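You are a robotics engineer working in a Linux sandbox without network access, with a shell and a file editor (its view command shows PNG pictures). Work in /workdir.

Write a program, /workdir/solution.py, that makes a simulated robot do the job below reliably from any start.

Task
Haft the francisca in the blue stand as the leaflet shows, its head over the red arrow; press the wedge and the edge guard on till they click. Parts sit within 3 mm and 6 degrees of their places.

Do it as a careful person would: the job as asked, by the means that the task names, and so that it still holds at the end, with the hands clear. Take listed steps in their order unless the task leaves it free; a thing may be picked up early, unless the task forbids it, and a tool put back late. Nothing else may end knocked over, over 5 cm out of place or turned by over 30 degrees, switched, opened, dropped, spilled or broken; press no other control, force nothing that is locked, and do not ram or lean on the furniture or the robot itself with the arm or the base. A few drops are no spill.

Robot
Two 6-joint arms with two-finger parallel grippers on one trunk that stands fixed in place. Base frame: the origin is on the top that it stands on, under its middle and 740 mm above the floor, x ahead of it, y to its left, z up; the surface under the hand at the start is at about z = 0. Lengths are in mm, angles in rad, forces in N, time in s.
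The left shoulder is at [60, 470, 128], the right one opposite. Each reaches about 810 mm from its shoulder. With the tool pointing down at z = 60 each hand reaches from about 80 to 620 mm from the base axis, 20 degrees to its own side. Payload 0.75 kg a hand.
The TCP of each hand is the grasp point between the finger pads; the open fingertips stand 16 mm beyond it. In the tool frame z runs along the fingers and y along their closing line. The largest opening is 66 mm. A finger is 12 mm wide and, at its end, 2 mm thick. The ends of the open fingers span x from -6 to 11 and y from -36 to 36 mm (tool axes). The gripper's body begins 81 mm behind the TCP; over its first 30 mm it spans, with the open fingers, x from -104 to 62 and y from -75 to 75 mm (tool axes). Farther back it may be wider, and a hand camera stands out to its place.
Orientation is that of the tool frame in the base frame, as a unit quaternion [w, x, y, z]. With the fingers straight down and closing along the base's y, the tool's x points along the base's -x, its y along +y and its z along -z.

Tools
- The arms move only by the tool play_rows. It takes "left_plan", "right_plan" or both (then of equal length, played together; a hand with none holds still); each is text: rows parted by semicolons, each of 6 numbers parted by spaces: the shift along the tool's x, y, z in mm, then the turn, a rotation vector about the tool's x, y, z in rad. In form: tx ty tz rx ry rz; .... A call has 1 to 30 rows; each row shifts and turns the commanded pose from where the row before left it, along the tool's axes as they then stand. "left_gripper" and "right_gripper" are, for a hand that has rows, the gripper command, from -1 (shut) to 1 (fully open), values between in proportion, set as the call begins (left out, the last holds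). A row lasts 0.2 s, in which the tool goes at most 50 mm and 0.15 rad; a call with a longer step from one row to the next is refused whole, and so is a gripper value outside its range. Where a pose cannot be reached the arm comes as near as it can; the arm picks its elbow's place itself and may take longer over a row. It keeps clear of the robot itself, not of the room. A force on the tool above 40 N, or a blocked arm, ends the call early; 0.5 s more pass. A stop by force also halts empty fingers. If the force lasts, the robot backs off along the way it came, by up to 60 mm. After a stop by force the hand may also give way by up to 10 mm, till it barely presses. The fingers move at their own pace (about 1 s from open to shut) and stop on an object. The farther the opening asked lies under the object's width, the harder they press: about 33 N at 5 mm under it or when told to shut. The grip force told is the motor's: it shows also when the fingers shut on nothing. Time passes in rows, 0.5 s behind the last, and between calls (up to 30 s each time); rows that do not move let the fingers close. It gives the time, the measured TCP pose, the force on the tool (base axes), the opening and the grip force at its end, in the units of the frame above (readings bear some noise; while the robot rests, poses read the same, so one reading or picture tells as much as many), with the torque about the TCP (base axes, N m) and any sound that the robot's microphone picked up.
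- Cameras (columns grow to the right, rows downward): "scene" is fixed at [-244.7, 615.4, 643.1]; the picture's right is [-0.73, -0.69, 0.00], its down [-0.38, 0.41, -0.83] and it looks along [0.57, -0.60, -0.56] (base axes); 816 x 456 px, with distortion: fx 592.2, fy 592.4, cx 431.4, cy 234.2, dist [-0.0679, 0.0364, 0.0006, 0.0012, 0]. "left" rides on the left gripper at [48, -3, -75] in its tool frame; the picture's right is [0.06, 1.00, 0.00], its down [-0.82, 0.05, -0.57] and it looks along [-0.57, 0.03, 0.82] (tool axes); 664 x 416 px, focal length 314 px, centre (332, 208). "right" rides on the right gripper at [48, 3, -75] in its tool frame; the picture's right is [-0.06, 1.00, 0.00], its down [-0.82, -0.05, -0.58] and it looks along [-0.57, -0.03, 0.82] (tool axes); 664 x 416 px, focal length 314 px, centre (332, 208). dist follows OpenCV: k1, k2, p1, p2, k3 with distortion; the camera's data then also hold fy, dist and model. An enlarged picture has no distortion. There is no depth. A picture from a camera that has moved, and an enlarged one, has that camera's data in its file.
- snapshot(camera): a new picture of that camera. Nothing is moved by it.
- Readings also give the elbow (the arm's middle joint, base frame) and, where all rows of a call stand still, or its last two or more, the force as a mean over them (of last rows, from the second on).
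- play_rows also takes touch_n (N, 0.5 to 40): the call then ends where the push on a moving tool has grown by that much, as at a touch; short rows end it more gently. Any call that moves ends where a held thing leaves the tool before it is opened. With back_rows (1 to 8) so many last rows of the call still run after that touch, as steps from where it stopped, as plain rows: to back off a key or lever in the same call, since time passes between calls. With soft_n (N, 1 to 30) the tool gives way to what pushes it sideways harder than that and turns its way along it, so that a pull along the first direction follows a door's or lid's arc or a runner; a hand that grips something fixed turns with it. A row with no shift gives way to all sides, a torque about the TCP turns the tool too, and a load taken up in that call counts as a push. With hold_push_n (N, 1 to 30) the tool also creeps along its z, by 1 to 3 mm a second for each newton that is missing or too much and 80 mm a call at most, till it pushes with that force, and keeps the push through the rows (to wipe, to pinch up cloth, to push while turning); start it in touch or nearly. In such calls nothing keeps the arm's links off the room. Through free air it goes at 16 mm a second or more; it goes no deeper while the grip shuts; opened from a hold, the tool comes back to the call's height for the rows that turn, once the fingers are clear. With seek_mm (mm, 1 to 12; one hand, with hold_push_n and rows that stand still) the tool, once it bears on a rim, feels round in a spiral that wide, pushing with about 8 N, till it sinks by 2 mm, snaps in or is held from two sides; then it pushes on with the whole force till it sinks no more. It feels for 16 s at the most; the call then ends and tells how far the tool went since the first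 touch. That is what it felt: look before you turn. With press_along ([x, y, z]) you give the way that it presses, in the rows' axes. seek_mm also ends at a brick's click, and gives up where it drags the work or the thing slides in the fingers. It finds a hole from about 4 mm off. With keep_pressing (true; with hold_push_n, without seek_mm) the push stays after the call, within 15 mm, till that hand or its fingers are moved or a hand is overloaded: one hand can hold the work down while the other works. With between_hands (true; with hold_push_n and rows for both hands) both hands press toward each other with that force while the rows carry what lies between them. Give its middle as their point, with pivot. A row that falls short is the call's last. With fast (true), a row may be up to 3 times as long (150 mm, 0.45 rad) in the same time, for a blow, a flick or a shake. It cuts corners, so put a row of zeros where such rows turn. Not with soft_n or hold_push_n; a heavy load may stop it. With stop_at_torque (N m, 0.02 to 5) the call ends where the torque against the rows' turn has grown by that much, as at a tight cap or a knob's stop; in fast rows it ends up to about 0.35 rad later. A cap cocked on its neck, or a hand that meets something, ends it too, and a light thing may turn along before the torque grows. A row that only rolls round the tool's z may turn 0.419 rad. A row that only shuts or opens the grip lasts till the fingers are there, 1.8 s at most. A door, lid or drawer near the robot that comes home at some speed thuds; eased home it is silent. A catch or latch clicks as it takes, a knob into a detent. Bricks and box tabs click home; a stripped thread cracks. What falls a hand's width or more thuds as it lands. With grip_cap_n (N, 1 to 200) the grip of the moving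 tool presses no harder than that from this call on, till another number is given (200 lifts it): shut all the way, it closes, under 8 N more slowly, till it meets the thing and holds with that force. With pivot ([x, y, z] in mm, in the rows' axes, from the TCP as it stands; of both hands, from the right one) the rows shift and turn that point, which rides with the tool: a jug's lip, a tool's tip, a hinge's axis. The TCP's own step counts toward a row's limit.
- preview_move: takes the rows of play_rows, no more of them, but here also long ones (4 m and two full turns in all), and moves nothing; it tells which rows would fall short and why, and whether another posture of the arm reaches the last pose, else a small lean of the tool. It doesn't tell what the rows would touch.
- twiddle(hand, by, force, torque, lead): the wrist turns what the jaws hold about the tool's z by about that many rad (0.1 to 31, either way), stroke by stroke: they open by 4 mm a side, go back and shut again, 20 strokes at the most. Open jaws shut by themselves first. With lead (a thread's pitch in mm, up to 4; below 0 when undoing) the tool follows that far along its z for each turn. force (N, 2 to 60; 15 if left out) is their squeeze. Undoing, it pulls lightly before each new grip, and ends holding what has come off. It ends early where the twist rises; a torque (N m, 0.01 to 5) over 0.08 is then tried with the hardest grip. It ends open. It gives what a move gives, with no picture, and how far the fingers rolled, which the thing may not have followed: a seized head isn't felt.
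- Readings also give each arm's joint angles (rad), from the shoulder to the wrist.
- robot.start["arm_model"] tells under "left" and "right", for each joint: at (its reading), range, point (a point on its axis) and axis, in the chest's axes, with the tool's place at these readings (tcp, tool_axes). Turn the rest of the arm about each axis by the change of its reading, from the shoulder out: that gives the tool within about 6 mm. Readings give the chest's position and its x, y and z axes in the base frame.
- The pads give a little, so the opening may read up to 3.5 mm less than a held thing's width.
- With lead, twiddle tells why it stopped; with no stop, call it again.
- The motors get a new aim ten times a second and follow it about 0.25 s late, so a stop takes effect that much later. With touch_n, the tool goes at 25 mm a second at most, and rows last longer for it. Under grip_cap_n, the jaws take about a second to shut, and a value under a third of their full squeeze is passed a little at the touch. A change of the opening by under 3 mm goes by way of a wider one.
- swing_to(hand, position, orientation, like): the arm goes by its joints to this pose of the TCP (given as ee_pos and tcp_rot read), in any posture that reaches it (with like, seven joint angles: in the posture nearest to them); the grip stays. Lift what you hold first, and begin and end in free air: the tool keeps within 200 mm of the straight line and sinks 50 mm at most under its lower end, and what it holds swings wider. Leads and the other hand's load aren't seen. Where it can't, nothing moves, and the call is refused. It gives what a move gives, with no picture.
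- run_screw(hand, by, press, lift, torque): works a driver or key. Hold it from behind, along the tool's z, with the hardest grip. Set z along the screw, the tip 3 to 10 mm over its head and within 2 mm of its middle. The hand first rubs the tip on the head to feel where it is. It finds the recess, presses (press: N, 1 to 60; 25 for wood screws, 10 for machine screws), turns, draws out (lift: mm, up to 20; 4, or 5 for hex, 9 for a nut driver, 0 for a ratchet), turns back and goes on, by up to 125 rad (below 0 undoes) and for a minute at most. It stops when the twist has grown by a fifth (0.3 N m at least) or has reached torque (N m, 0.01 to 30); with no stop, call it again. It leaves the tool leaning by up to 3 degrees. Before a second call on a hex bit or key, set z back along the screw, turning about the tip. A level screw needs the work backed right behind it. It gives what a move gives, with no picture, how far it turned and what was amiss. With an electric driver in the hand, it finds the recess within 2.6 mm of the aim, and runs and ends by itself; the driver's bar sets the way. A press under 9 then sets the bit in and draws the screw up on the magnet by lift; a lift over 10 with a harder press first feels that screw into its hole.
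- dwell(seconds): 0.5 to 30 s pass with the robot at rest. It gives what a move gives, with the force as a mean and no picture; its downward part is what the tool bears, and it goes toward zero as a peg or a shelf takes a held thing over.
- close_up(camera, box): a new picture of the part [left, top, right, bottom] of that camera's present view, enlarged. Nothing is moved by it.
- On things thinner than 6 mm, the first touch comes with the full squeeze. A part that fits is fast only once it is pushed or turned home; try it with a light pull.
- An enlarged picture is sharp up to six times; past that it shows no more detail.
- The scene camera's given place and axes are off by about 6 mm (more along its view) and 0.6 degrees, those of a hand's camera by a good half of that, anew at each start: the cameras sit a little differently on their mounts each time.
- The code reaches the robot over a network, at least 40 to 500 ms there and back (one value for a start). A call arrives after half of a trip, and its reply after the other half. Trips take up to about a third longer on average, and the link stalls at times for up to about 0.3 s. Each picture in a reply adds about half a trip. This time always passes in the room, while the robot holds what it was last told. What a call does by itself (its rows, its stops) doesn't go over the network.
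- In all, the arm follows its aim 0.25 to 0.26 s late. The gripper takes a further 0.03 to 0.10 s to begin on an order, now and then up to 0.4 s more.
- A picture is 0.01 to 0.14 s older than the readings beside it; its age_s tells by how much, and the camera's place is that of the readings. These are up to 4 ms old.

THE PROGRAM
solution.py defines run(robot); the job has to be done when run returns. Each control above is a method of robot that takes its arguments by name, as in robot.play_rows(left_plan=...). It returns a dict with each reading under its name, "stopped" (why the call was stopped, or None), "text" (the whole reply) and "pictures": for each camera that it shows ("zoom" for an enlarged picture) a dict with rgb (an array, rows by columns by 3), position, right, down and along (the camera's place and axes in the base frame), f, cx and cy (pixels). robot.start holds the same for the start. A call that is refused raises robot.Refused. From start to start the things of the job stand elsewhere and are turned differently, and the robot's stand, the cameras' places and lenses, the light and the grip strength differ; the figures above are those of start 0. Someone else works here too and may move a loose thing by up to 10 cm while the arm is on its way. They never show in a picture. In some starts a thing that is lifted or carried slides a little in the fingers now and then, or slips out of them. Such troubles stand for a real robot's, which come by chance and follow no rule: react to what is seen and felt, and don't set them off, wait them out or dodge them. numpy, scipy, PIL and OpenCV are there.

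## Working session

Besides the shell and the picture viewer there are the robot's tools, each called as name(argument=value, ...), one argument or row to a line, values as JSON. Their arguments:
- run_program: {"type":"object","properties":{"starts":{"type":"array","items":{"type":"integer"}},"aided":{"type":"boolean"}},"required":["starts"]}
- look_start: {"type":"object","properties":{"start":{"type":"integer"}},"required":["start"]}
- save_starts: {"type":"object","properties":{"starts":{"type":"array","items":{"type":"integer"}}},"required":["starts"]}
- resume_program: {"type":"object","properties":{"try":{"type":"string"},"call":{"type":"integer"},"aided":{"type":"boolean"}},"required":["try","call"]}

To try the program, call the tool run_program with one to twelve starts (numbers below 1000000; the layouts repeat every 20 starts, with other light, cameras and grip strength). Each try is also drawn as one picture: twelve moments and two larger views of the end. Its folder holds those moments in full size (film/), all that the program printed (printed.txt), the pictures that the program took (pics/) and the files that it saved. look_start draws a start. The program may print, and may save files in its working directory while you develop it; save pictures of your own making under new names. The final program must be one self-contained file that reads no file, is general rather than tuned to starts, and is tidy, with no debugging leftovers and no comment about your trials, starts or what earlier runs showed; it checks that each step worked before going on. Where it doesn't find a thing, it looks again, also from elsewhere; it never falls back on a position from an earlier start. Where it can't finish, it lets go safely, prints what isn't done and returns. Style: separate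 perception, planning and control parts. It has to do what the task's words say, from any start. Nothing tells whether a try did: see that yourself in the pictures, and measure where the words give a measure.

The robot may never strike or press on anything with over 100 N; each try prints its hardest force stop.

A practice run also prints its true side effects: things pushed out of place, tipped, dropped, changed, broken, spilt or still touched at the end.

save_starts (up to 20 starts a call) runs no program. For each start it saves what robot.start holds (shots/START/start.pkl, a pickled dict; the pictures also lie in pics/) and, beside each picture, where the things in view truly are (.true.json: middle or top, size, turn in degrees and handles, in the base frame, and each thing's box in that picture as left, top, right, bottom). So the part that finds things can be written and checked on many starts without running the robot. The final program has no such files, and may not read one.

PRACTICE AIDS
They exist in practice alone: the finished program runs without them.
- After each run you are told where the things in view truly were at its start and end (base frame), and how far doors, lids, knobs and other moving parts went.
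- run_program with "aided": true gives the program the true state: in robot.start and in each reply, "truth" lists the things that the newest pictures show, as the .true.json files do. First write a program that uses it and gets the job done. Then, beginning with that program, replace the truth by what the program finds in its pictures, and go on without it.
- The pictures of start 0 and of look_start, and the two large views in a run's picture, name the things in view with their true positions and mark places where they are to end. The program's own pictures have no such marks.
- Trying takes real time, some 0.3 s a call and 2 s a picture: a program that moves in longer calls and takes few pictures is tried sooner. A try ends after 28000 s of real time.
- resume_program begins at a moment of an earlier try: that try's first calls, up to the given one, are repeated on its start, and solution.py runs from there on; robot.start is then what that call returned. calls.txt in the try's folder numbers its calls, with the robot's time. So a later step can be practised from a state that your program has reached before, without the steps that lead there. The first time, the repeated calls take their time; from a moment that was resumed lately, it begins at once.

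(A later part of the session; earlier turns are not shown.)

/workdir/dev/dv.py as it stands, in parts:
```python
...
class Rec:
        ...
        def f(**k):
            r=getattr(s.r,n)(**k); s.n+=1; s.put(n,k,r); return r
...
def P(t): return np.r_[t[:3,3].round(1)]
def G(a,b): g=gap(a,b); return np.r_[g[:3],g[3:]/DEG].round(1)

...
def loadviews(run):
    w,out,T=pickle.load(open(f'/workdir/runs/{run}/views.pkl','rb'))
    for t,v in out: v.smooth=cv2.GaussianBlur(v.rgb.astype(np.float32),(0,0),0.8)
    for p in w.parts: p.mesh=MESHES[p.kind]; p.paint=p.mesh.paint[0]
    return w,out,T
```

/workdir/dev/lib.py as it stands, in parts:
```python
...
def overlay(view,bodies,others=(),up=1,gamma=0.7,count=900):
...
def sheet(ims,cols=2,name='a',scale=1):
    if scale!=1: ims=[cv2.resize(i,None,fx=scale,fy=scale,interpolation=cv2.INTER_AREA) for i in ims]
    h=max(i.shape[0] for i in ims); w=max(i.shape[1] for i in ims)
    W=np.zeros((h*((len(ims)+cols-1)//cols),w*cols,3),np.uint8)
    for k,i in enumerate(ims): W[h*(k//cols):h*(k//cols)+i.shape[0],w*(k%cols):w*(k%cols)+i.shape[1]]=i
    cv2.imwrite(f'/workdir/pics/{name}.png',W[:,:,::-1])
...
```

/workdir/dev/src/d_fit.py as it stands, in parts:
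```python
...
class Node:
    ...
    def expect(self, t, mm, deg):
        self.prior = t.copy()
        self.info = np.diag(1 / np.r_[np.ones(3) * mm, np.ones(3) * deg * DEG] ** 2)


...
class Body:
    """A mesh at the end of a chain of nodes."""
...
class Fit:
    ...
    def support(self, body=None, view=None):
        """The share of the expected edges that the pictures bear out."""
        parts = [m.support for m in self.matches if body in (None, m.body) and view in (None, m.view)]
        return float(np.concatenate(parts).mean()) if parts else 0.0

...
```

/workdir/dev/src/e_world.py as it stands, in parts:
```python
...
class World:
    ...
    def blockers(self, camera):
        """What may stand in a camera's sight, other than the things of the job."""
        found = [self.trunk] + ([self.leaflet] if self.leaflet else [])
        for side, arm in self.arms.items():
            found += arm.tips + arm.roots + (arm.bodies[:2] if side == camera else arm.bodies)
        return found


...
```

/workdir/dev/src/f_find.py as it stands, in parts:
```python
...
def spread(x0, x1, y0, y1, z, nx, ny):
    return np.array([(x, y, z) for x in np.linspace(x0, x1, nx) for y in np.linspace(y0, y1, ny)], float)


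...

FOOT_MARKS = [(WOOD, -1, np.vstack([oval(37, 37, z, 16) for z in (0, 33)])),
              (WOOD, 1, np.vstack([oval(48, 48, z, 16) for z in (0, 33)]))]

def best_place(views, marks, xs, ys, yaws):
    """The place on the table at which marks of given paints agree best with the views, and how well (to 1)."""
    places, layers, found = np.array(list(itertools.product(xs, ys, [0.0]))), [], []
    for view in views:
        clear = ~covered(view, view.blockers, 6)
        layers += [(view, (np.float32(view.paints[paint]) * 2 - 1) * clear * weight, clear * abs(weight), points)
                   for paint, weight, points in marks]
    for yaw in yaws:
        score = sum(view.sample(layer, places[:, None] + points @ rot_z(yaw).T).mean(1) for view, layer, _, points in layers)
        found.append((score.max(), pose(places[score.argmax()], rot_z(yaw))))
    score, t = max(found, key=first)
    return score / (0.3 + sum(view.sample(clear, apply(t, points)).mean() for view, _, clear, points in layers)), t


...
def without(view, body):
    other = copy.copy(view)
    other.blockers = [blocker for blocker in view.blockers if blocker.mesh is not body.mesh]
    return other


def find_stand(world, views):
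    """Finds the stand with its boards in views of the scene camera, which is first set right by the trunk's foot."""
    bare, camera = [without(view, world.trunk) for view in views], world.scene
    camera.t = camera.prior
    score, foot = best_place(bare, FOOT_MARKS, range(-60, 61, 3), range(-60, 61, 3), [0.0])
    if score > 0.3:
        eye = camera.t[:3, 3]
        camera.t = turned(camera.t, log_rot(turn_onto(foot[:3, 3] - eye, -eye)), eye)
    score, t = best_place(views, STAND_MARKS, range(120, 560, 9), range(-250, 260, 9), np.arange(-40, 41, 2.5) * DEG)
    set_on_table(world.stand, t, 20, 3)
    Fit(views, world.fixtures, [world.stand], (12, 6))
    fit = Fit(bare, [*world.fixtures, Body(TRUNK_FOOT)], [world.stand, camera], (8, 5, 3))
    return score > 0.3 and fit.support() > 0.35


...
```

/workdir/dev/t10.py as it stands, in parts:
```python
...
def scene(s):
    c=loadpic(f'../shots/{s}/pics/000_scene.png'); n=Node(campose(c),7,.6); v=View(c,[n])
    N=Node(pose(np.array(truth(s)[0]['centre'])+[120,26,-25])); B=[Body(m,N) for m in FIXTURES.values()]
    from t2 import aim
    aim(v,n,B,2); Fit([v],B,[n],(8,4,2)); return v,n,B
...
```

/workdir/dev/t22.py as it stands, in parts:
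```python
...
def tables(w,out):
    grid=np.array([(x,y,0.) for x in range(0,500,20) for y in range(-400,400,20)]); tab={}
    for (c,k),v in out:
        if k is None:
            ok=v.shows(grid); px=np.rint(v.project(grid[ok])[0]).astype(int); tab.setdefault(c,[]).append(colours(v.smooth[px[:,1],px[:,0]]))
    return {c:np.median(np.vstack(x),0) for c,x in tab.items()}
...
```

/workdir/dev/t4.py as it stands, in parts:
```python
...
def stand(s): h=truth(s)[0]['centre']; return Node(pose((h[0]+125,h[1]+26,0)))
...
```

```bash
cd /workdir/dev; cat lib.py dv.py e20.py t23.py t22.py mk.sh; ls
```

```text
"""dev loader: executes the source parts in one namespace"""
import glob,os,json,pickle,sys
_d=os.path.dirname(os.path.abspath(__file__))
for _f in sorted(glob.glob(_d+'/src/*.py')):
    exec(compile(open(_f).read(),_f,'exec'),globals())
np.set_printoptions(suppress=True,precision=2,linewidth=200)
def loadpic(f):
    c=json.load(open(f.replace('.png','.json'))); c={k:np.array(v) if isinstance(v,list) else v for k,v in c.items()}
    c['rgb']=cv2.imread(f)[:,:,::-1].copy(); return c
def campose(c):
    u,_,vt=np.linalg.svd(np.c_[c['right'],c['down'],c['along']]); return pose(c['position'],u@vt)
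def overlay(view,bodies,others=(),up=1,gamma=0.7,count=900):
    im=(255*(view.rgb/255.)**gamma).astype(np.uint8)
    im=cv2.resize(im,None,fx=up,fy=up,interpolation=cv2.INTER_CUBIC)
    tri=view.triangles(dict.fromkeys([*bodies,*others,*view.blockers]))
    for b in bodies:
        if not view.may_show(b): continue
        p,n,_=edge_points(view,b,tri,count)
        for u,v in (view.pixels(p)+.5)*up-.5: im[int(round(v)),int(round(u))]=(0,255,0) 
    return im
def sheet(ims,cols=2,name='a',scale=1):
    if scale!=1: ims=[cv2.resize(i,None,fx=scale,fy=scale,interpolation=cv2.INTER_AREA) for i in ims]
    h=max(i.shape[0] for i in ims); w=max(i.shape[1] for i in ims)
    W=np.zeros((h*((len(ims)+cols-1)//cols),w*cols,3),np.uint8)
    for k,i in enumerate(ims): W[h*(k//cols):h*(k//cols)+i.shape[0],w*(k%cols):w*(k%cols)+i.shape[1]]=i
    cv2.imwrite(f'/workdir/pics/{name}.png',W[:,:,::-1])
def truth(s):
    return json.load(open(f'/workdir/shots/{s%20}/pics/000_scene.true.json'))['things']
"""dev helpers"""
from lib import *
import lib,time
KIND={'haft':'haft','ring':'ring','grip':'grip','collar':'collar','head':'head','wedge':'wedge','guard':'guard'}
def from_truth(w,T):
    h=[t for t in T if 'haft' in t['name']][0]['centre']; w.stand.t=pose(np.array(h)+[120,26,-25])
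    for k in PLACES: getattr(w,k).put(w.stand.t@PLACES[k],mm=2,deg=4)
    rings=list(w.rings)
    for t in T:
        k=t['name'].split()[-1]
        if k=='leaflet': w.leaflet=Body(LEAFLET,Node(pose(t['centre'][:2]+[0],rot_z(t['yaw']*DEG))))
        elif k not in PLACES:
            p=rings.pop(0) if k=='ring' else getattr(w,k); p.put(pose(t['centre'],rot_z(t['yaw']*DEG)@rot_x(t['tilt']*DEG)),mm=2,deg=4)
class Rec:
    """records calls for replay"""
    def __init__(s,robot):
        s.r=robot; s.start=robot.start; s.Refused=robot.Refused; s.f=open('log.pkl','wb'); s.n=0; s.put('start',{},robot.start)
    def put(s,n,k,r):
        d=dict(r); d['pictures']={c:{**{a:b for a,b in p.items() if a!='rgb'},'png':cv2.imencode('.png',p['rgb'])[1]} for c,p in d.get('pictures',{}).items()}
        pickle.dump((n,k,d),s.f); s.f.flush(); s.last=r
    def __getattr__(s,n):
        def f(**k):
            r=getattr(s.r,n)(**k); s.n+=1; s.put(n,k,r); return r
        return f
def readlog(path):
    f=open(path,'rb'); L=[]
    while True:
        try: n,k,d=pickle.load(f)
        except EOFError: return L
        L.append((n,k,d))
def withrgb(d):
    d=dict(d); d['pictures']={c:{**p,'rgb':cv2.imdecode(p['png'],1)} for c,p in d['pictures'].items()}; return d
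def save(name,im): cv2.imwrite(name+'.png',im[:,:,::-1])
def P(t): return np.r_[t[:3,3].round(1)]
def G(a,b): g=gap(a,b); return np.r_[g[:3],g[3:]/DEG].round(1)

def full(s):
    """union of the things listed beside the three start pictures"""
    T=[]
    for c in ('scene','left','right'):
        for t in json.load(open(f'/workdir/shots/{s%20}/pics/000_{c}.true.json'))['things']:
            if not any(t['name']==u['name'] and t['centre']==u['centre'] for u in T): T.append(t)
    return T
def layout_of(T):
    key=lambda T:{t['name']:t['centre'] for t in T if 'ring' not in t['name']}
    a=key(T); return min(range(20),key=lambda s: np.mean([np.abs(np.array(a[k])-v).sum() for k,v in key(full(s)).items() if k in a]))
def alltruth(T): return full(layout_of(T))
def loadviews(run):
    w,out,T=pickle.load(open(f'/workdir/runs/{run}/views.pkl','rb'))
    for t,v in out: v.smooth=cv2.GaussianBlur(v.rgb.astype(np.float32),(0,0),0.8)
    for p in w.parts: p.mesh=MESHES[p.kind]; p.paint=p.mesh.paint[0]
    return w,out,T
from dv import *
def main(robot):
    r=Rec(robot); rd=r.dwell(seconds=1.0); pics={c:r.snapshot(camera=c)['pictures'][c] for c in HANDS}; pics['scene']=robot.start['pictures']['scene']
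    w=World(rd,pics); from_truth(w,alltruth(robot.start['truth'])); e=Eyes(r,w); A={h:Arm(r,w,h) for h in HANDS}; out=[]; errs=[]
    for h in HANDS: e.find_mount(h,e.view(h,pics[h]))
    w.unknown=[UNSEEN_THINGS]
    def keep(tag,vs,mm=1.5,deg=.4):
        n=Node(vs[0].t,mm,deg)
        for t,v in zip(tag,vs): v.freeze(n); u=copy.copy(v); u.smooth=None; out.append((t,u))
    keep([('scene',None)],[e.view('scene',pics['scene'])],8,.7)
    for h in HANDS: A[h].anchor(); A[h].go(raised_tool(w.arms[h]),30)
    for h in HANDS: A[h].travel(park_tool(h))
    keep([('scene',None)],[e.view('scene')],8,.7)
    cov=Coverage(w,w.stand.t[:3,3]-[30,0,0],600); zoomed={p:0 for p in w.parts}
    def look(h,tools):
        A[h].travel(*tools); errs.append(min(distance(t,w.arms[h].t) for t in tools)); t0=w.arms[h].t; v=e.view(h); good,f=e.locate_hand(h,v); (not good or f.support()<.55) and print(h[0],int(good),round(f.support(),2),f.seen(),G(t0,w.arms[h].t))
        cov.mark(v,w.fixtures); vs=[v]; tag=[(h,None)]
        for i,p in enumerate(w.parts):
            if p.kind not in PLACES and zoomed[p]<3 and v.shows(p.t[None,:3,3],border=10)[0] and np.linalg.norm(p.t[:3,3]-v.t[:3,3])<560:
                zoomed[p]+=1; vs.append(e.zoom(h,p.t[None,:3,3],60 if p.kind in('grip','guard') else 40)); tag.append((h,i))
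        keep(tag,vs)
    for h in HANDS:
        for T in calibration_tools(w.arms[h],w.stand.t):
            T=T[arm_clearance(h,inverse(h,T),OPEN,A[h].obstacles())>25]
            if len(T): look(h,T[:3])
            else: print('skip')
        A[h].travel(park_tool(h))
    for h in HANDS:
        for k in range(2):
            T,g=cov.tools(w.arms[h],A[h].obstacles()); look(h,T)
        A[h].travel(park_tool(h))
    print('left',round(cov.need.sum()),list(zoomed.values()),'err',np.array(errs)[:,0])
    pickle.dump((w,out,alltruth(robot.start['truth'])),open('views.pkl','wb'))
from t22 import *
def fix(v,w):
    for b in v.blockers: pass
for s in map(int,sys.argv[1:]):
    w,out,T=loadviews(f'027_start{s}'); tab=tables(w,out); true=pickle.load(open(f'../runs/027_start{s}/fitted.pkl','rb'))
    for (c,k),v in out: v.table=tab[c]
    st0=w.stand.t.copy(); lf0=w.leaflet.t.copy(); S=[v for (c,k),v in out if c=='scene']; lb=w.leaflet
    for v in S: v.chain=[w.scene]; v.blockers=[w.trunk]+v.blockers[2:]
    w.scene.expect(w.scene.t,10,.8); t0=time.time(); ok=find_stand(w,S); t1=time.time(); ok2=find_leaflet(w,S); print(s,'stand',ok,G(st0,w.stand.t),'leaf',ok2,G(lf0,w.leaflet.t),round(t1-t0,1),round(time.time()-t1,1))
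    w.scene.t=st0@inv(w.stand.t)@w.scene.t; w.stand.t=st0; w.leaflet=lb; n=Node(w.scene.t,1.5,.2)
    for v in S: v.chain=[n]; v.blockers.append(lb)
    for p in w.parts: p.known=p.kind in PLACES
    F=Finder(w); t0=time.time(); steps=0
    for i,((c,k),v) in enumerate(out[1:]):
        (F.wide if k is None else F.close).append(v)
        if i+2>=len(out) or out[i+2][0][1] is None:
            left=F.solve(); steps+=1
            if not F.missing(): break
    print('   steps',steps,'time',round(time.time()-t0,1),'tried',len(F.tried),'missing',[p.kind for p in F.missing()],[(a,b.round(),len(c)) for a,b,c in left])
    for p in w.parts:
        if p.known and p.kind not in PLACES:
            g=min((G(t@y,p.t) for q,t in zip(w.parts,true) if q.kind==p.kind for y in SYMMETRIES[p.kind]),key=lambda g:np.abs(g).sum())
            if np.abs(g[:3]).max()>2 or np.abs(g[3:]).max()>5: print('     ',p.kind,g,P(p.t),round(angle_between(p.t[:3,2],Z)/DEG))
from dv import *
COL=np.array([(200,180,120),(110,70,130),(40,80,255),(255,255,255),(140,140,140),(0,0,0),(255,255,0),(0,220,0),(255,0,0)],np.float32)
def tables(w,out):
    grid=np.array([(x,y,0.) for x in range(0,500,20) for y in range(-400,400,20)]); tab={}
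    for (c,k),v in out:
        if k is None:
            ok=v.shows(grid); px=np.rint(v.project(grid[ok])[0]).astype(int); tab.setdefault(c,[]).append(colours(v.smooth[px[:,1],px[:,0]]))
    return {c:np.median(np.vstack(x),0) for c,x in tab.items()}
if __name__=='__main__':
  ims=[]
  for s,ks in ((22,(1,2,3)),(24,(1,2,4)),(27,(2,3,5)),(29,(2,4,6))):
    w,out,T=loadviews(f'027_start{s}'); tab=tables(w,out)
    for k in ks:
        (c,i),v=out[k]; t0=time.time(); p=paint_chances(v.smooth,tab[c]); dt=time.time()-t0; ims+=[v.rgb[:416,:664],np.einsum('khw,kc->hwc',p,COL).astype(np.uint8)[:416,:664]]
  print(dt); sheet(ims,6,'a',.49)
#!/bin/bash
cat > /workdir/solution.py <<EOT
import sys
sys.path.insert(0,'/workdir/dev')
def run(robot):
    import $1
    $1.main(robot)
EOT
__pycache__
bp.py
colours.pkl
d17.pkl
dv.py
e1.py
e10.py
e11.py
e12.py
e13.py
e14.py
e15.py
e16.py
e17.py
e18.py
e19.py
e2.py
e20.py
e3.py
e4.py
e5.py
e6.py
e7.py
e8.py
e9.py
ex.py
kin0.py
lag.py
lib.py
log0.py
mk.sh
mont.py
shape.py
src
t1.py
t10.py
t11.py
t12.py
t13.py
t14.py
t15.py
t16.py
t17.py
t18.py
t19.py
t2.pkl
t2.py
t20.py
t21.py
t22.py
t23.py
t24.py
t25.py
t26.py
t3.py
t4.pkl
t4.py
t5.pkl
t5.py
t6.py
t7.py
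t8.py
t9.py
vw.py
xp.py
```

```bash
cd /workdir/dev; cat xp.py e6.py e7.py e10.py e15.py e18.py t14.py; cat t25.py t26.py t24.py
```

```text
from dv import *
class XP:
    def __init__(s,robot,state=None):
        s.r=Rec(robot); s.k=0
        if state: s.w,aims=pickle.load(open(state,'rb'))
        else: s.w=World(robot.start); from_truth(s.w,robot.start['truth'])
        w=s.w; s.e=Eyes(s.r,w); s.a={h:Arm(s.r,w,h) for h in HANDS}
        if state:
            s.r.start=pickle.load(open('/workdir/shots/17/start.pkl','rb'))
            for h in HANDS: s.a[h].sag,s.a[h].aim,s.a[h].aim_known=aims[h]
    def save(s,name):
        pickle.dump((s.w,{h:(a.sag,a.aim,a.aim_known) for h,a in s.a.items()}),open(name,'wb')); print('saved',name,'call',s.r.n)
    def show(s,name,views,bodies):
        ims=[overlay(v,bodies,s.w.known_parts()+s.w.fixtures,count=250) for v in views]; s.k+=1
        h=max(i.shape[0] for i in ims); save('o%02d_%s'%(s.k,name),np.hstack([np.pad(i,((0,h-i.shape[0]),(0,0),(0,0))) for i in ims]))
    def park(s,h): s.a[h].travel(pose((230,-SIDE[h]*400,330),tool_rot(SIDE[h]*20*DEG,80*DEG)))
    def calibrate(s):
        w=s.w
        for h in HANDS: s.e.find_mount(h,s.e.view(h,s.r.start['pictures'][h]))
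        for h in HANDS: s.park(h)
        c=w.stand.t[:3,3]
        for h in HANDS:
            for hd,pt,dy in ((60,95,0),(15,70,0),(100,60,0),(60,100,-SIDE[h]*150)):
                tg=c+[-20,dy,0]; T=camera_tools(w.arms[h],tg,(330,280,240),[pt*DEG],[SIDE[h]*hd*DEG])
                ok=arm_clearance(h,inverse(h,T),66.,s.a[h].obstacles())>25
                if not ok.any(): print('skip view',h,hd); continue
                s.a[h].travel(T[ok][0]); t0=w.arms[h].t; v=s.e.view(h); good,f=s.e.locate_hand(h,v); print(h,good,round(f.support(),2),G(t0,w.arms[h].t))
            s.park(h)
    def pick(s,p,c):
        a=s.a[c.side]; st=a.state; w=s.w
        a.travel(pick_corners(p.t@c.grasp)[0]); a.grip(c.opening); v=s.e.view(c.side); t0=p.t
        p.put(p.t,mm=3,deg=6); f=Fit([v],w.fixtures+[p],[st.node,p.node],(5,3,1.5),w.known_parts()); s.e.learn(f); print('pre',p.kind,round(f.support(p),2),G(t0,p.t)); s.show('pre_'+p.kind,[v],[p]+w.fixtures)
        T=p.t@c.grasp; a.slide(T@pose(-10*Z),speed=15); a.slide(T,speed=10); a.settle(T); print(' at',G(T,st.t)); a.grip(0); print(' width',st.width,'want',round(c.width,1),G(T,st.t))
        p.put(p.t,[st.node],2,4); st.held=p; a.slide(shifted(st.t,LIFT*Z),speed=15)
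        v=s.e.view(c.side); t0=p.t; f=Fit([v],[p],[p.node],(5,3,1.5)); print(' held',round(f.support(p),2),G(t0,p.t),st.width); s.show('held_'+p.kind,[v],[p])
    def observer(s,c,target,sights):
        w=s.w; o=OTHER[c.side]; ghosts=[]
        for t in place_corners(c.way,c.grasp):
            fr=arm_frames(c.side,inverse(c.side,t)); ghosts+=[x.moved(f) for f,L in zip(fr,LINK_SOLIDS) for x in L]
        eye=(c.way[0]@c.grasp@w.arms[c.side].mount.t)[:3,3]
        T=viewpoints(w.arms[o],target,w.solids([w.arms[c.side].held])+ghosts,sights,target-eye)[0]; s.a[o].travel(T); return o
    def measure(s,p,side,refs,free,pts,name,wide=True):
        w=s.w; o=OTHER[side]; V=[s.e.view(side),s.e.zoom(o,pts,25)]+([s.e.view(o)] if wide else [])
        t0=p.t; p.node.expect(p.node.t,1.5,2); N=[w.arms[side].node,w.arms[o].node,p.node]+free; B=[p]+refs+w.arms[side].tips
        f=Fit(V,B,N,(5,3,1.5,1),w.known_parts()); s.e.learn(f); print(' meas',name,[round(f.support(b),2) for b in [p]+refs[:1]],G(t0,p.t)); s.show(name,V,B)
    def truth(s,cam='scene'):
        r=s.r.snapshot(camera=cam); print('  T:',' | '.join('%s %s y%d t%d'%(t['name'].split()[-1],t['centre'],t['yaw'],t['tilt']) for t in r['truth'] if t['centre'][2]>30 and t['name']!='leaflet'))
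from xp import *
def main(robot):
    x=XP(robot); w=x.w; x.calibrate(); x.save('s0.pkl')
    p=w.haft; H=w.stand.t@pose((0,0,-34),rot_z(-np.pi/2)); S=w.solids([p]); c=plan_carry('haft',p.t,S,Placing([shifted(H,62*Z),H],S))
    x.pick(p,c); a=x.a[c.side]; st=a.state; sock=w.stand.t[:3,3]+[0,0,20]
    x.observer(c,sock,[sock,sock+30*Z])
    tool=lambda t: t@inv(p.node.t)
    a.travel(tool(shifted(c.way[0],25*Z))); a.slide(tool(c.way[0]),speed=15)
    for i in range(2):
        x.measure(p,c.side,w.fixtures,[],[sock,sock+50*Z],'haft',i==0); a.settle(tool(c.way[0])); print(G(c.way[0],p.t))
    x.save('s1.pkl')
    for z in range(20,-70,-8):
        T=shifted(c.way[0],(z-28)*Z); stop=a.slide(tool(T),free=False,speed=10); print(z,G(T,p.t),st.force,stop)
        if p.t[2,3]-z>9: break
    x.truth(); a.slide(tool(p.t),free=False); x.save('s2.pkl'); a.grip(c.width+12); x.truth(); st.held=None; p.put(p.t,[w.stand],3,3)
    a.slide(st.t@pose(-60*Z)); x.truth(); x.save('s3.pkl')
from xp import *
def slip_on(x,p,z,off=(0,0,0)):
    w=x.w; H=w.haft.t; S=w.solids([p]); lo=-p.mesh.low[2]
    c=plan_carry(p.kind,p.t,S,Placing([H@pose((0,0,322+lo)),H@pose((0,0,z))],S)); sym=inv(H@pose((0,0,z)))@c.way[-1]; print(p.kind,c.side,c.cost)
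    x.pick(p,c); a=x.a[c.side]; st=a.state; tip=apply(H,(0,0,312)); sh=apply(H,(0,0,235))
    x.observer(c,(tip+sh)/2,[tip,sh]); at=lambda z,off=np.zeros(3): w.haft.t@pose(np.array([0,0,z])+off)@sym; tool=lambda t: t@inv(p.node.t)
    rel=lambda: G(at(0),p.t)
    a.travel(tool(at(345+lo))); a.slide(tool(at(322+lo)),speed=15); a.settle(tool(at(322+lo)))
    w.haft.node.expect(w.haft.node.t,1,.5); x.measure(p,c.side,[w.haft]+w.fixtures,[w.haft.node],[tip,tip+20*Z],p.kind); print(' hover',rel(),'haft',G(w.stand.t@pose((0,0,-44),rot_z(-np.pi/2)),w.haft.t)); a.settle(tool(at(322+lo)))
    stop=a.slide(tool(at(243+lo)),speed=12,free=False); print(' down',rel(),st.force,stop)
    if z<235:
        w.haft.node.expect(w.haft.node.t,.5,.3); x.measure(p,c.side,[w.haft]+w.fixtures,[w.haft.node],[sh,sh+20*Z],p.kind,False); print(' shoulder',rel())
        a.settle(tool(at(243+lo,off))); print(' set',rel())
        for zz in (235,230,225,220): stop=a.slide(tool(at(zz+lo,off)),speed=8,free=False); print(' ',zz,rel(),st.force,stop)
    x.save('s_%s_a.pkl'%p.kind)
    stop=a.slide(tool(at(z+10)),speed=12,free=False,touch_n=15); print(' near',rel(),st.force,stop)
    stop=a.slide(tool(at(z-6)),speed=8,free=False); print(' seat',rel(),st.force,stop)
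    a.slide(st.t,free=False); a.grip(c.width+10); st.held=None; p.put(at(z),w.haft.chain); a.slide(st.t@pose(-60*Z)); x.truth(); x.save('s_%s_b.pkl'%p.kind)
def main(robot):
    x=XP(robot,'/workdir/runs/009_start17/s3.pkl'); w=x.w
    w.haft.put(w.stand.t@pose((0,0,-44),rot_z(-np.pi/2)),[w.stand],1,1)
    slip_on(x,w.rings[1],75,np.array([0,2.5,0]))
    slip_on(x,w.grip,127)
from xp import *
def main(robot):
    x=XP(robot,'/workdir/runs/013_start17/s_held.pkl'); w=x.w; p=w.head
    H=w.haft.t; S=w.solids([p]); z=263.5; lo=0
    c=plan_carry(p.kind,p.t,S,Placing([H@pose((0,0,322)),H@pose((0,0,263.5))],S))
    a=x.a['right']; st=a.state; T=st.t.copy(); p.put(p.t,[st.node],2,4); st.held=p
    stop=a.slide(shifted(T,60*Z),free=False,speed=5,touch_n=25); print((st.t[:3,3]-T[:3,3]).round(1),G(T,st.t)[3:],st.force,st.width,stop)
    v=x.e.view(c.side); t0=p.t; f=Fit([v],[p],[p.node],(5,3,1.5)); print(' held',round(f.support(p),2),G(t0,p.t),st.width); x.show('held',[v],[p])
    tip=apply(H,(0,0,312)); sh=apply(H,(0,0,235))
    x.park('left'); x.observer(c,tip,[tip,sh]); at=lambda z,off=np.zeros(3): w.haft.t@pose(np.array([0,0,z])+off); tool=lambda t: t@inv(p.node.t)
    rel=lambda: G(at(0),p.t)
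    a.travel(tool(at(345+lo))); a.slide(tool(at(322+lo)),speed=15); a.settle(tool(at(322+lo)))
    for i in range(2):
        w.haft.node.expect(w.haft.node.t,1,.5); x.measure(p,c.side,[w.haft]+w.fixtures,[w.haft.node],[tip,tip+50*Z],p.kind,i==0); print(' hover',rel(),'haft',G(w.stand.t@pose((0,0,-44),rot_z(-np.pi/2)),w.haft.t)); a.settle(tool(at(322+lo)))
    x.save('s_head_a.pkl')
    for zz in (310,300,290,280,270,262,257): stop=a.slide(tool(at(zz)),speed=5,free=False); print(' ',zz,rel(),st.force,stop)
    x.truth(); a.slide(st.t,free=False); a.grip(30); x.truth(); st.held=None; p.put(at(z),w.haft.chain); a.slide(st.t@pose(-60*Z)); x.save('s_head_b.pkl')
    v=x.e.zoom('left',[tip,tip-50*Z],25); x.show('done',[v,x.e.view('right')],[p,w.haft,w.collar])
from xp import *
from e11 import extra
def main(robot):
    x=XP(robot,'/workdir/runs/015_start17/s_wedge_a.pkl'); w=x.w; p=w.wedge
    a=x.a['right']; st=a.state; sym=pose() if (inv(w.haft.t)@p.t)[0,0]>0 else HALF_TURNS[1]
    at=lambda z: w.haft.t@pose((0,0,z))@sym; tool=lambda t: t@inv(p.node.t); rel=lambda: G(at(0),p.t)
    for zz in (305,295,290): a.slide(tool(at(zz)),speed=5,free=False)
    for zz in (287,285,283,281,278,274):
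        a.slide(tool(at(zz)),speed=5,free=False); print(zz,rel(),st.force,extra(x.r.last),end=' ')
        a.note(x.r.dwell(seconds=2)); print(rel()[2],extra(x.r.last))
    for zz in (285,295,302,310,320):
        a.slide(tool(at(zz)),speed=5,free=False); print(zz,rel(),st.force,extra(x.r.last),end=' ')
        a.note(x.r.dwell(seconds=2)); print(rel()[2],extra(x.r.last))
    x.truth('left')
from xp import *
from e11 import extra
K=np.array([60,220,200,25,25,15.])
def gt(r): 
    T={t['name'].split()[-1]:t for t in r['truth']}; return [(T[k]['centre'],T[k]['tilt']) for k in ('head','guard') if k in T]
def main(robot):
    x=XP(robot,'/workdir/runs/021_start17/s_guard_a.pkl'); w=x.w; p=w.guard; p.mesh=MESHES['guard']
    a=x.a['right']; st=a.state; o='left'; x.a[o].grip(66)
    seat=lambda d,off=np.zeros(3): w.head.t@pose(np.array([116+d,0,39])+off,rot_y(np.pi/2))
    sym=pose() if (inv(seat(0))@p.t)[0,0]>0 else HALF_TURNS[1]
    edge=apply(w.head.t,(121,0,39)); ends=apply(w.head.t,[(116,0,-2),(116,0,80)])
    at=lambda d: seat(d)@sym; tool=lambda t: t@inv(p.node.t); rel=lambda: G(seat(0),p.t@inv(sym))
    a.slide(tool(at(45)),speed=15); a.slide(tool(at(38)),speed=15)
    for d in (31,25):
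        w.haft.node.expect(w.haft.node.t,.5,.3); w.head.node.expect(w.head.node.t,.5,1.5)
        x.measure(p,'right',[w.head,w.haft]+w.fixtures,[w.haft.node,w.head.node],np.vstack([ends,apply(p.t,p.mesh.v)]),p.kind,d==31); print(' hover',rel(),P(p.t),P(w.head.t@pose((49.2,0,39))),gt(x.r.last)); a.slide(tool(at(d)),speed=8); print(rel())
    x.save('s_guard_a.pkl')
    for d in (15,8,2,-3,-8,-13,-18): 
        stop=a.slide(tool(at(d)),speed=5,free=False); print(' ',d,rel(),st.force,stop,extra(x.r.last),end='')
        v=x.e.zoom(o,ends,25); x.show('in',[v],[p]); print(gt(x.r.last))
        if stop: break
    for d in (-5,3,10,18):
        stop=a.slide(tool(at(d)),speed=5,free=False); print(' ',d,rel(),st.force,stop,extra(x.r.last),end='')
        v=x.e.zoom(o,ends,25); x.show('out',[v],[p]); print(gt(x.r.last))
    x.save('s_guard_b.pkl')
from dv import *
for s in (17,19,7,14,10):
    st=pickle.load(open(f'../shots/{s}/start.pkl','rb')); w=World(st); from_truth(w,truth(s))
    H=w.stand.t@pose((0,0,-34),rot_z(-np.pi/2))
    def show(n,c,p,t0):
        if c is None: print(s,n,None,round(time.time()-t0,2)); return
        a,b=p.t@c.grasp,c.way[-1]@c.grasp; hp=lambda t:(round(np.arctan2(t[1,2],t[0,2])/DEG),round(-np.arcsin(t[2,2])/DEG),round(t[2,0],1))
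        print(s,n,c.side,round(c.cost,1),'w',round(c.width),round(c.opening),'pick',hp(a),'place',hp(b),c.grasp[:3,3],round(time.time()-t0,2))
    t0=time.time(); S=w.solids([w.haft]); show('haft',plan_carry('haft',w.haft.t,S,Placing([shifted(H,62*Z),H],S)),w.haft,t0)
    w.haft.put(H)
    for p,z in ((w.rings[0],75),(w.grip,127),(w.rings[1],179),(w.collar,249.5),(w.head,263.5)):
        t0=time.time(); S=w.solids([p]); show(p.kind,plan_carry(p.kind,p.t,S,Placing([H@pose((0,0,324-p.mesh.low[2])),H@pose((0,0,z))],S)),p,t0); p.put(H@pose((0,0,z)))
    p=w.wedge; t0=time.time(); S=w.solids([p]); show(p.kind,plan_carry(p.kind,p.t,S,Placing([H@pose((0,0,324)),H@pose((0,0,292))],S)),p,t0)
    p=w.guard; t0=time.time(); S=w.solids([p]); show(p.kind,plan_carry(p.kind,p.t,S,Placing([w.head.t@pose((x,0,39),rot_y(np.pi/2)) for x in (150,116)],S)),p,t0)
print({k:len(grasps(k)[0]) for k in MESHES})
from t22 import *
ims=[]
for s in (21,24,29,27):
    w,out,T=loadviews(f'027_start{s}'); tab=tables(w,out)
    for (c,k),v in out: v.table=tab[c]
    st0=w.stand.t.copy(); S=[v for (c,k),v in out if c=='scene']
    for v in S: v.chain=[w.scene]; v.blockers=[w.trunk]+v.blockers[2:]
    sc,t=best_place(S, STAND_MARKS, range(120, 560, 9), range(-250, 260, 9), np.arange(-40, 41, 2.5) * DEG); print(s,sc,G(st0,t))
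    foot=Body(TRUNK_FOOT); w.stand.t=st0; c0=w.scene.t
    for v in S: v.blockers=v.blockers[1:]
    a=overlay(S[1],w.fixtures+[foot]); f=Fit(S,w.fixtures,[w.scene],(20,10,5,2.5)); print(' cam',G(c0,w.scene.t),f.support()); ims+=[a,overlay(S[1],w.fixtures+[foot])]
sheet(ims,2,'a')
from t22 import *
ims=[]
for s in range(20,30):
    w,out,T=loadviews(f'027_start{s}'); tab=tables(w,out)
    print(s,*[np.r_[a.calibration.mean[:6]/DEG,a.calibration.mean[6:9],a.calibration.mean[9:12]/DEG].round(1) for a in w.arms.values()])
    v=out[1][1]; px,d=v.project(np.array([0,0,20.])); r=int(130*v.f/d); c=np.rint(px).astype(int); im=np.pad(v.rgb,((200,200),(200,200),(0,0)))[c[1]+200-r:c[1]+200+r,c[0]+200-r:c[0]+200+r]; ims.append(cv2.resize(im,(300,300),interpolation=cv2.INTER_CUBIC))
print(np.sqrt(np.diag(w.arms['left'].calibration.cov))[6:9])
sheet(ims,5,'a')
from t22 import *
import lib
ims=[]
def ident(self,paint,point,views):
    world=self.world; kinds=[k for k,m in MESHES.items() if m.paint[0]==paint and k not in PLACES]
    radius=max(MESHES[k].radius for k in kinds)*1.2+45
    patches=[Patch(v,point,radius,paint,self.explained(),world.known_parts()) for v in views]
    sc,t,kind=max(((*best_lie(k,patches,point),k) for k in kinds),key=first); print(kind,round(sc),P(t),round(angle_between(t[:3,2],Z)/DEG),np.array([p.agreement(MESHES[kind],t) for p in patches]).T.round(2).tolist())
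    row=[]
    for p in patches:
        e=p.evidence; im=np.dstack([np.clip(-e,0,1)*120,np.clip(e,0,1)*200,(1-p.open)*150]).astype(np.uint8); m,c=p.outline(MESHES[kind],t)
        cs,_=cv2.findContours(m.astype(np.uint8),cv2.RETR_LIST,cv2.CHAIN_APPROX_NONE); cv2.drawContours(im,cs,-1,(255,255,255),1,offset=tuple(int(x) for x in c)); row.append(cv2.resize(im,(230,230)))
    ims.extend(row+[np.zeros((230,230,3),np.uint8)]*(4-len(row)))
for s,i in eval(sys.argv[1]):
    w,out,T=loadviews(f'027_start{s}'); tab=tables(w,out); true=pickle.load(open(f'../runs/027_start{s}/fitted.pkl','rb'))
    for (c,k),v in out: v.table=tab[c]
    for p in w.parts: p.known=p.kind in PLACES
    F=Finder(w); F.wide=[v for (c,k),v in out if k is None and c!='scene']; F.close=[v for (c,k),v in out if k is not None]
    p=w.parts[i]; pt=true[i][:3,3]; vt=F.votes(p.paint,pt[None])[:,0]; print(s,p.kind,pt.round(),vt.round(2))
    ident(F,p.paint,pt,F.sharpest(pt,[v for v,x in zip(F.wide,vt) if x>.05]))
sheet(ims,8)
```

View /workdir/start0/pics/000_scene.png

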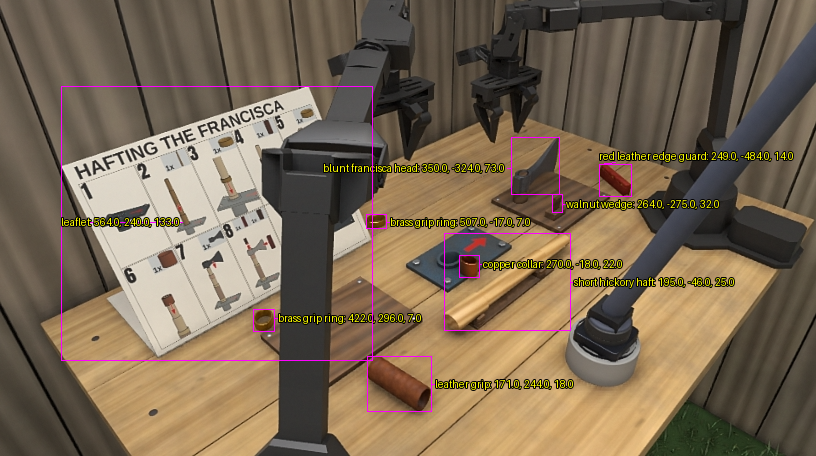

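```bash
cd /workdir/dev; cat > t27.py <<'EOF'
from t22 import *
ims=[]
for s in map(int,sys.argv[1:]):
    w,out,T=loadviews(f'027_start{s}'); tab=tables(w,out)
    for (c,k),v in out: v.table=tab[c]
    st0=w.stand.t.copy(); S=[v for (c,k),v in out if c=='scene']
    for v in S: v.chain=[w.scene]; v.blockers=[w.trunk]+v.blockers[2:]
    w.scene.expect(w.scene.t,10,.8); c0=w.scene.t
    bare=[without(v,w.trunk) for v in S]
    sc,foot=best_place(bare, FOOT_MARKS, range(-60, 61, 3), range(-60, 61, 3), [0.0])
    ok=find_stand(w,S); foot_b=Body(TRUNK_FOOT)
    print(s,round(sc,2),P(foot),'stand',G(st0,w.stand.t),'cam',G(c0,w.scene.t))
    ims.append(overlay(bare[1],w.fixtures+[foot_b]))
    w.stand.t=st0; f=Fit(S,w.fixtures,[w.scene],(30,20,10,5,2.5)); print('   truecam',G(c0,w.scene.t),round(f.support(),2)); ims.append(overlay(bare[1],w.fixtures+[foot_b]))
sheet(ims,2,'a')
EOF
python3 t27.py 21 29 24
```

```text
21 0.28 [-6. 54.  0.] stand [-3.3 24.9 -0.   0.  -0.  -0. ] cam [ -8.2  13.7 -12.4   0.3   0.2  -0.4]
   truecam [ 0.1  0.9  5.3  0.4  0.2 -0.4] 0.61
29 0.29 [-39.  15.   0.] stand [-21.   13.9  -0.    0.    0.   -0.7] cam [ -3.6  10.8 -11.9   0.7  -0.2   0.3]
   truecam [ 2.7 -4.4  3.6  0.8 -0.6 -0.2] 0.52
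24 0.3 [9. 0. 0.] stand [ 6.5  4.2 -0.  -0.  -0.   0.2] cam [-1.9  5.6 -7.   0.1 -0.5 -0.1]
   truecam [ -5.9   7.5 -11.9  -0.   -0.5   0.2] 0.56
```

View /workdir/pics/a.png

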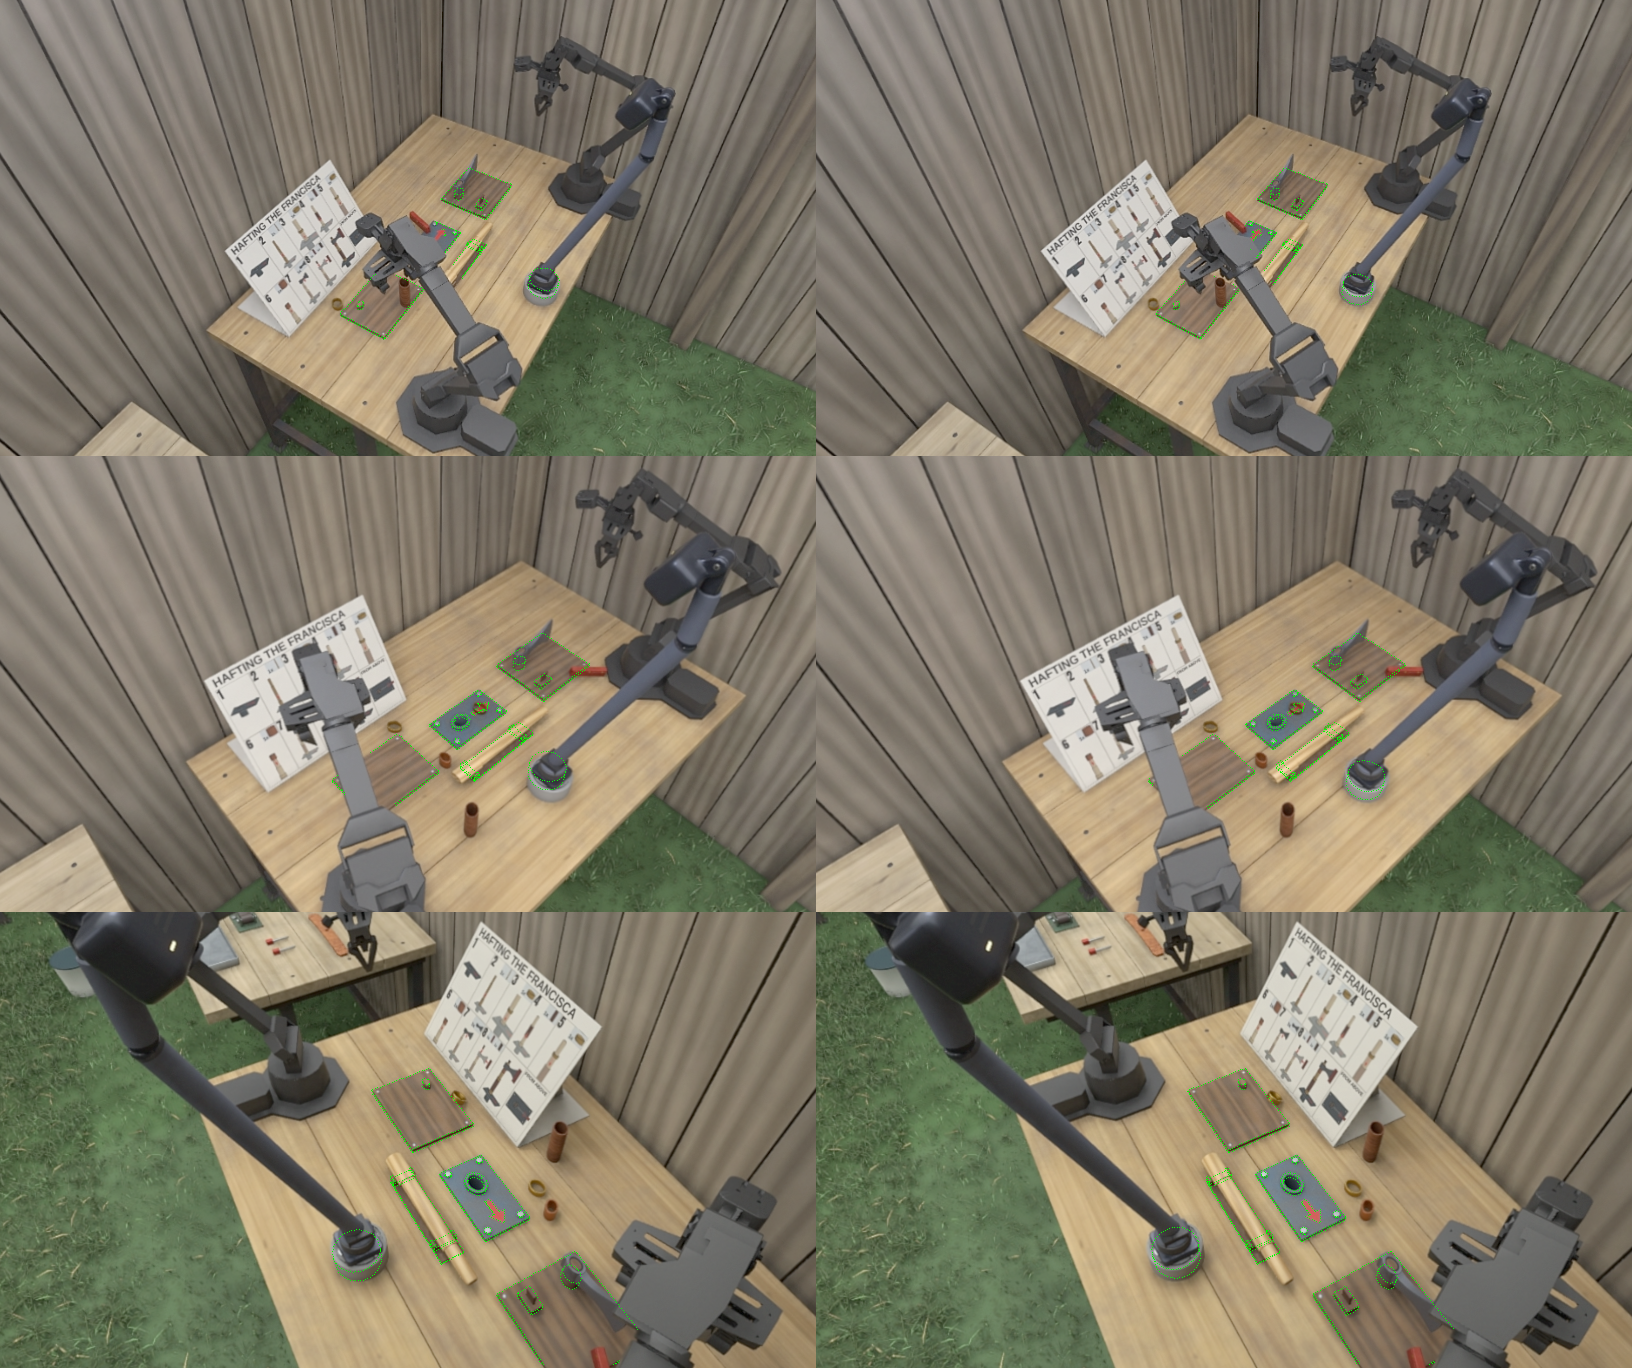

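```bash
cd /workdir/dev; python3 - <<'EOF'
import re
p='src/f_find.py'; s=open(p).read()
old=s[s.index('\n\nFOOT_MARKS'):s.index('\n\ndef best_place')]
new='''HALF_CIRCLE = rot_z(np.linspace(-90, 90, 9) * DEG)[:, :, 0]
FOOT_MARKS = [(STEEL, 1, np.vstack([HALF_CIRCLE[1:-1] * 41 + z * Z for z in (8, 19, 30)])),
              (WOOD, 1, np.vstack([HALF_CIRCLE * 48, spread(0, 0, -48, 48, 25, 1, 2)]))]
'''
s=s.replace(old,new)
s=s.replace('''    score, foot = best_place(bare, FOOT_MARKS, range(-60, 61, 3), range(-60, 61, 3), [0.0])
    if score > 0.3:
        eye = camera.t[:3, 3]
''','''    eye = camera.t[:3, 3]
    score, foot = best_place(bare, FOOT_MARKS, range(-60, 61, 3), range(-60, 61, 3), [np.arctan2(eye[1], eye[0])])
    if score > 0.3:
''')
open(p,'w').write(s)
EOF
sed -i 's/range(-60, 61, 3), \[0.0\])/range(-60, 61, 3), [np.arctan2(c0[1,3],c0[0,3])])/' t27.py; python3 t27.py 20 21 22 23 24 25 26 27 28 29
```

```text
20 0.35 [ 3. 12.  0.] stand [ 2.5 -0.6 -0.   0.  -0.   0.3] cam [-4.6 -3.1 -6.5  0.   0.2 -0.4]
   truecam [-6.9 -1.8 -7.7  0.   0.3 -0.2] 0.53
21 0.4 [-3. 30.  0.] stand [ 4.1 -5.3  0.   0.  -0.  -0. ] cam [ 0.4  0.  11.1  0.5  0.2 -0.3]
   truecam [ 0.1  1.3  5.5  0.4  0.2 -0.4] 0.61
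22 0.32 [-12.   6.   0.] stand [ 6.1  5.5 -0.  -0.  -0.   0.3] cam [ 3.3 11.8  2.8  0.9  0.5 -0.3]
   truecam [ 0.4 14.8 -3.   0.8  0.6  0. ] 0.57
23 0.22 [-6.  0.  0.] stand [-1.4 -0.6  0.  -0.   0.  -0.1] cam [ 0.6  6.5  3.8  0.4 -0.1  0.2]
   truecam [ 2.2  5.9  4.6  0.4 -0.2  0.1] 0.6
24 0.19 [15.  3.  0.] stand [20.2  6.4  0.  -0.  -0.  -0.4] cam [ 2.8 -3.5 -1.5  0.1 -0.2  0.4]
   truecam [ -5.8   7.2 -11.9  -0.   -0.5   0.2] 0.56
25 0.51 [ 0. 15.  0.] stand [ 2.8 -7.8 -0.   0.   0.  -0.2] cam [ 2.   5.4 -2.   0.6  0.1  0.1]
   truecam [ 2.4  5.4 -8.2  0.4 -0.1 -0.2] 0.57
26 0.23 [-12.  -6.   0.] stand [-2.9  1.8  0.  -0.   0.   0.3] cam [-1.7  1.2  7.4 -0.1  0.1 -0. ]
   truecam [-3.3  0.7  8.6 -0.   0.3  0.1] 0.59
27 0.19 [-18.  12.   0.] stand [-11.    1.6   0.    0.    0.    0.1] cam [-0.   2.5 20.4 -0.   0.  -0.2]
   truecam [-6.6  0.4 25.3  0.1 -0.1 -0. ] 0.53
28 0.26 [-9.  0.  0.] stand [-4.7  4.8 -0.   0.   0.   0.3] cam [ -4.9  -4.4 -12.3  -0.1   0.1  -0.5]
   truecam [ -1.4  -2.  -12.   -0.1   0.3  -0.3] 0.59
29 0.23 [-33.  24.   0.] stand [-21.   13.9  -0.    0.    0.   -0.7] cam [ -3.6  10.8 -11.9   0.7  -0.2   0.3]
   truecam [ 2.7 -4.4  3.6  0.8 -0.6 -0.2] 0.52
```

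```bash
cd /workdir/dev; python3 - <<'EOF'
p='src/f_find.py'; s=open(p).read()
s=s.replace("FOOT_MARKS = [(STEEL, 1, np.vstack","FOOT_MARKS = [(WOOD, -1, np.vstack")
open(p,'w').write(s)
EOF
python3 t27.py 20 21 22 23 24 25 26 27 28 29 | grep -v truecam; python3 t27.py 24 27 22 >/dev/null
```

```text
20 0.7 [ 3. 15.  0.] stand [-3.4 -7.1 -0.  -0.  -0.   0. ] cam [-0.6 -4.5 -4.6  0.   0.3 -0.2]
21 0.69 [-3. 33.  0.] stand [ 4.3 -5.1  0.   0.  -0.   0. ] cam [ 0.2  0.6 11.5  0.6  0.2 -0.3]
22 0.63 [-12.   3.   0.] stand [ 6.2  5.3 -0.  -0.   0.   0.3] cam [ 3.2 11.7  2.7  0.9  0.5 -0.3]
23 0.68 [-6. -3.  0.] stand [ 5.7 -6.6 -0.  -0.  -0.  -0.3] cam [4.8 8.3 3.8 0.4 0.1 0.3]
24 0.57 [15.  0.  0.] stand [ 5.   5.5 -0.  -0.  -0.   0.1] cam [-4.3  6.1 -6.2  0.2 -0.5 -0.1]
25 0.7 [ 0. 15.  0.] stand [ 2.8 -7.8 -0.   0.   0.  -0.2] cam [ 2.   5.4 -2.   0.6  0.1  0.1]
26 0.69 [-12.  -9.   0.] stand [12.  6.  0.  0. -0.  0.] cam [ 2.5 -5.2 19.2 -0.   0.3  0.1]
27 0.7 [-18.   9.   0.] stand [ 2.  -3.9  0.  -0.  -0.   0.5] cam [-2.  -2.2 28.1  0.2 -0.3 -0.4]
28 0.7 [-9.  0.  0.] stand [ 7.9  0.7 -0.   0.  -0.  -0.2] cam [ 1.1 -0.9 -6.6  0.2  0.5 -0.3]
29 0.7 [-33.  24.   0.] stand [ 7.3 -4.9  0.  -0.  -0.  -0.2] cam [-1.4 -7.8  9.3  1.  -0.5  0. ]
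```

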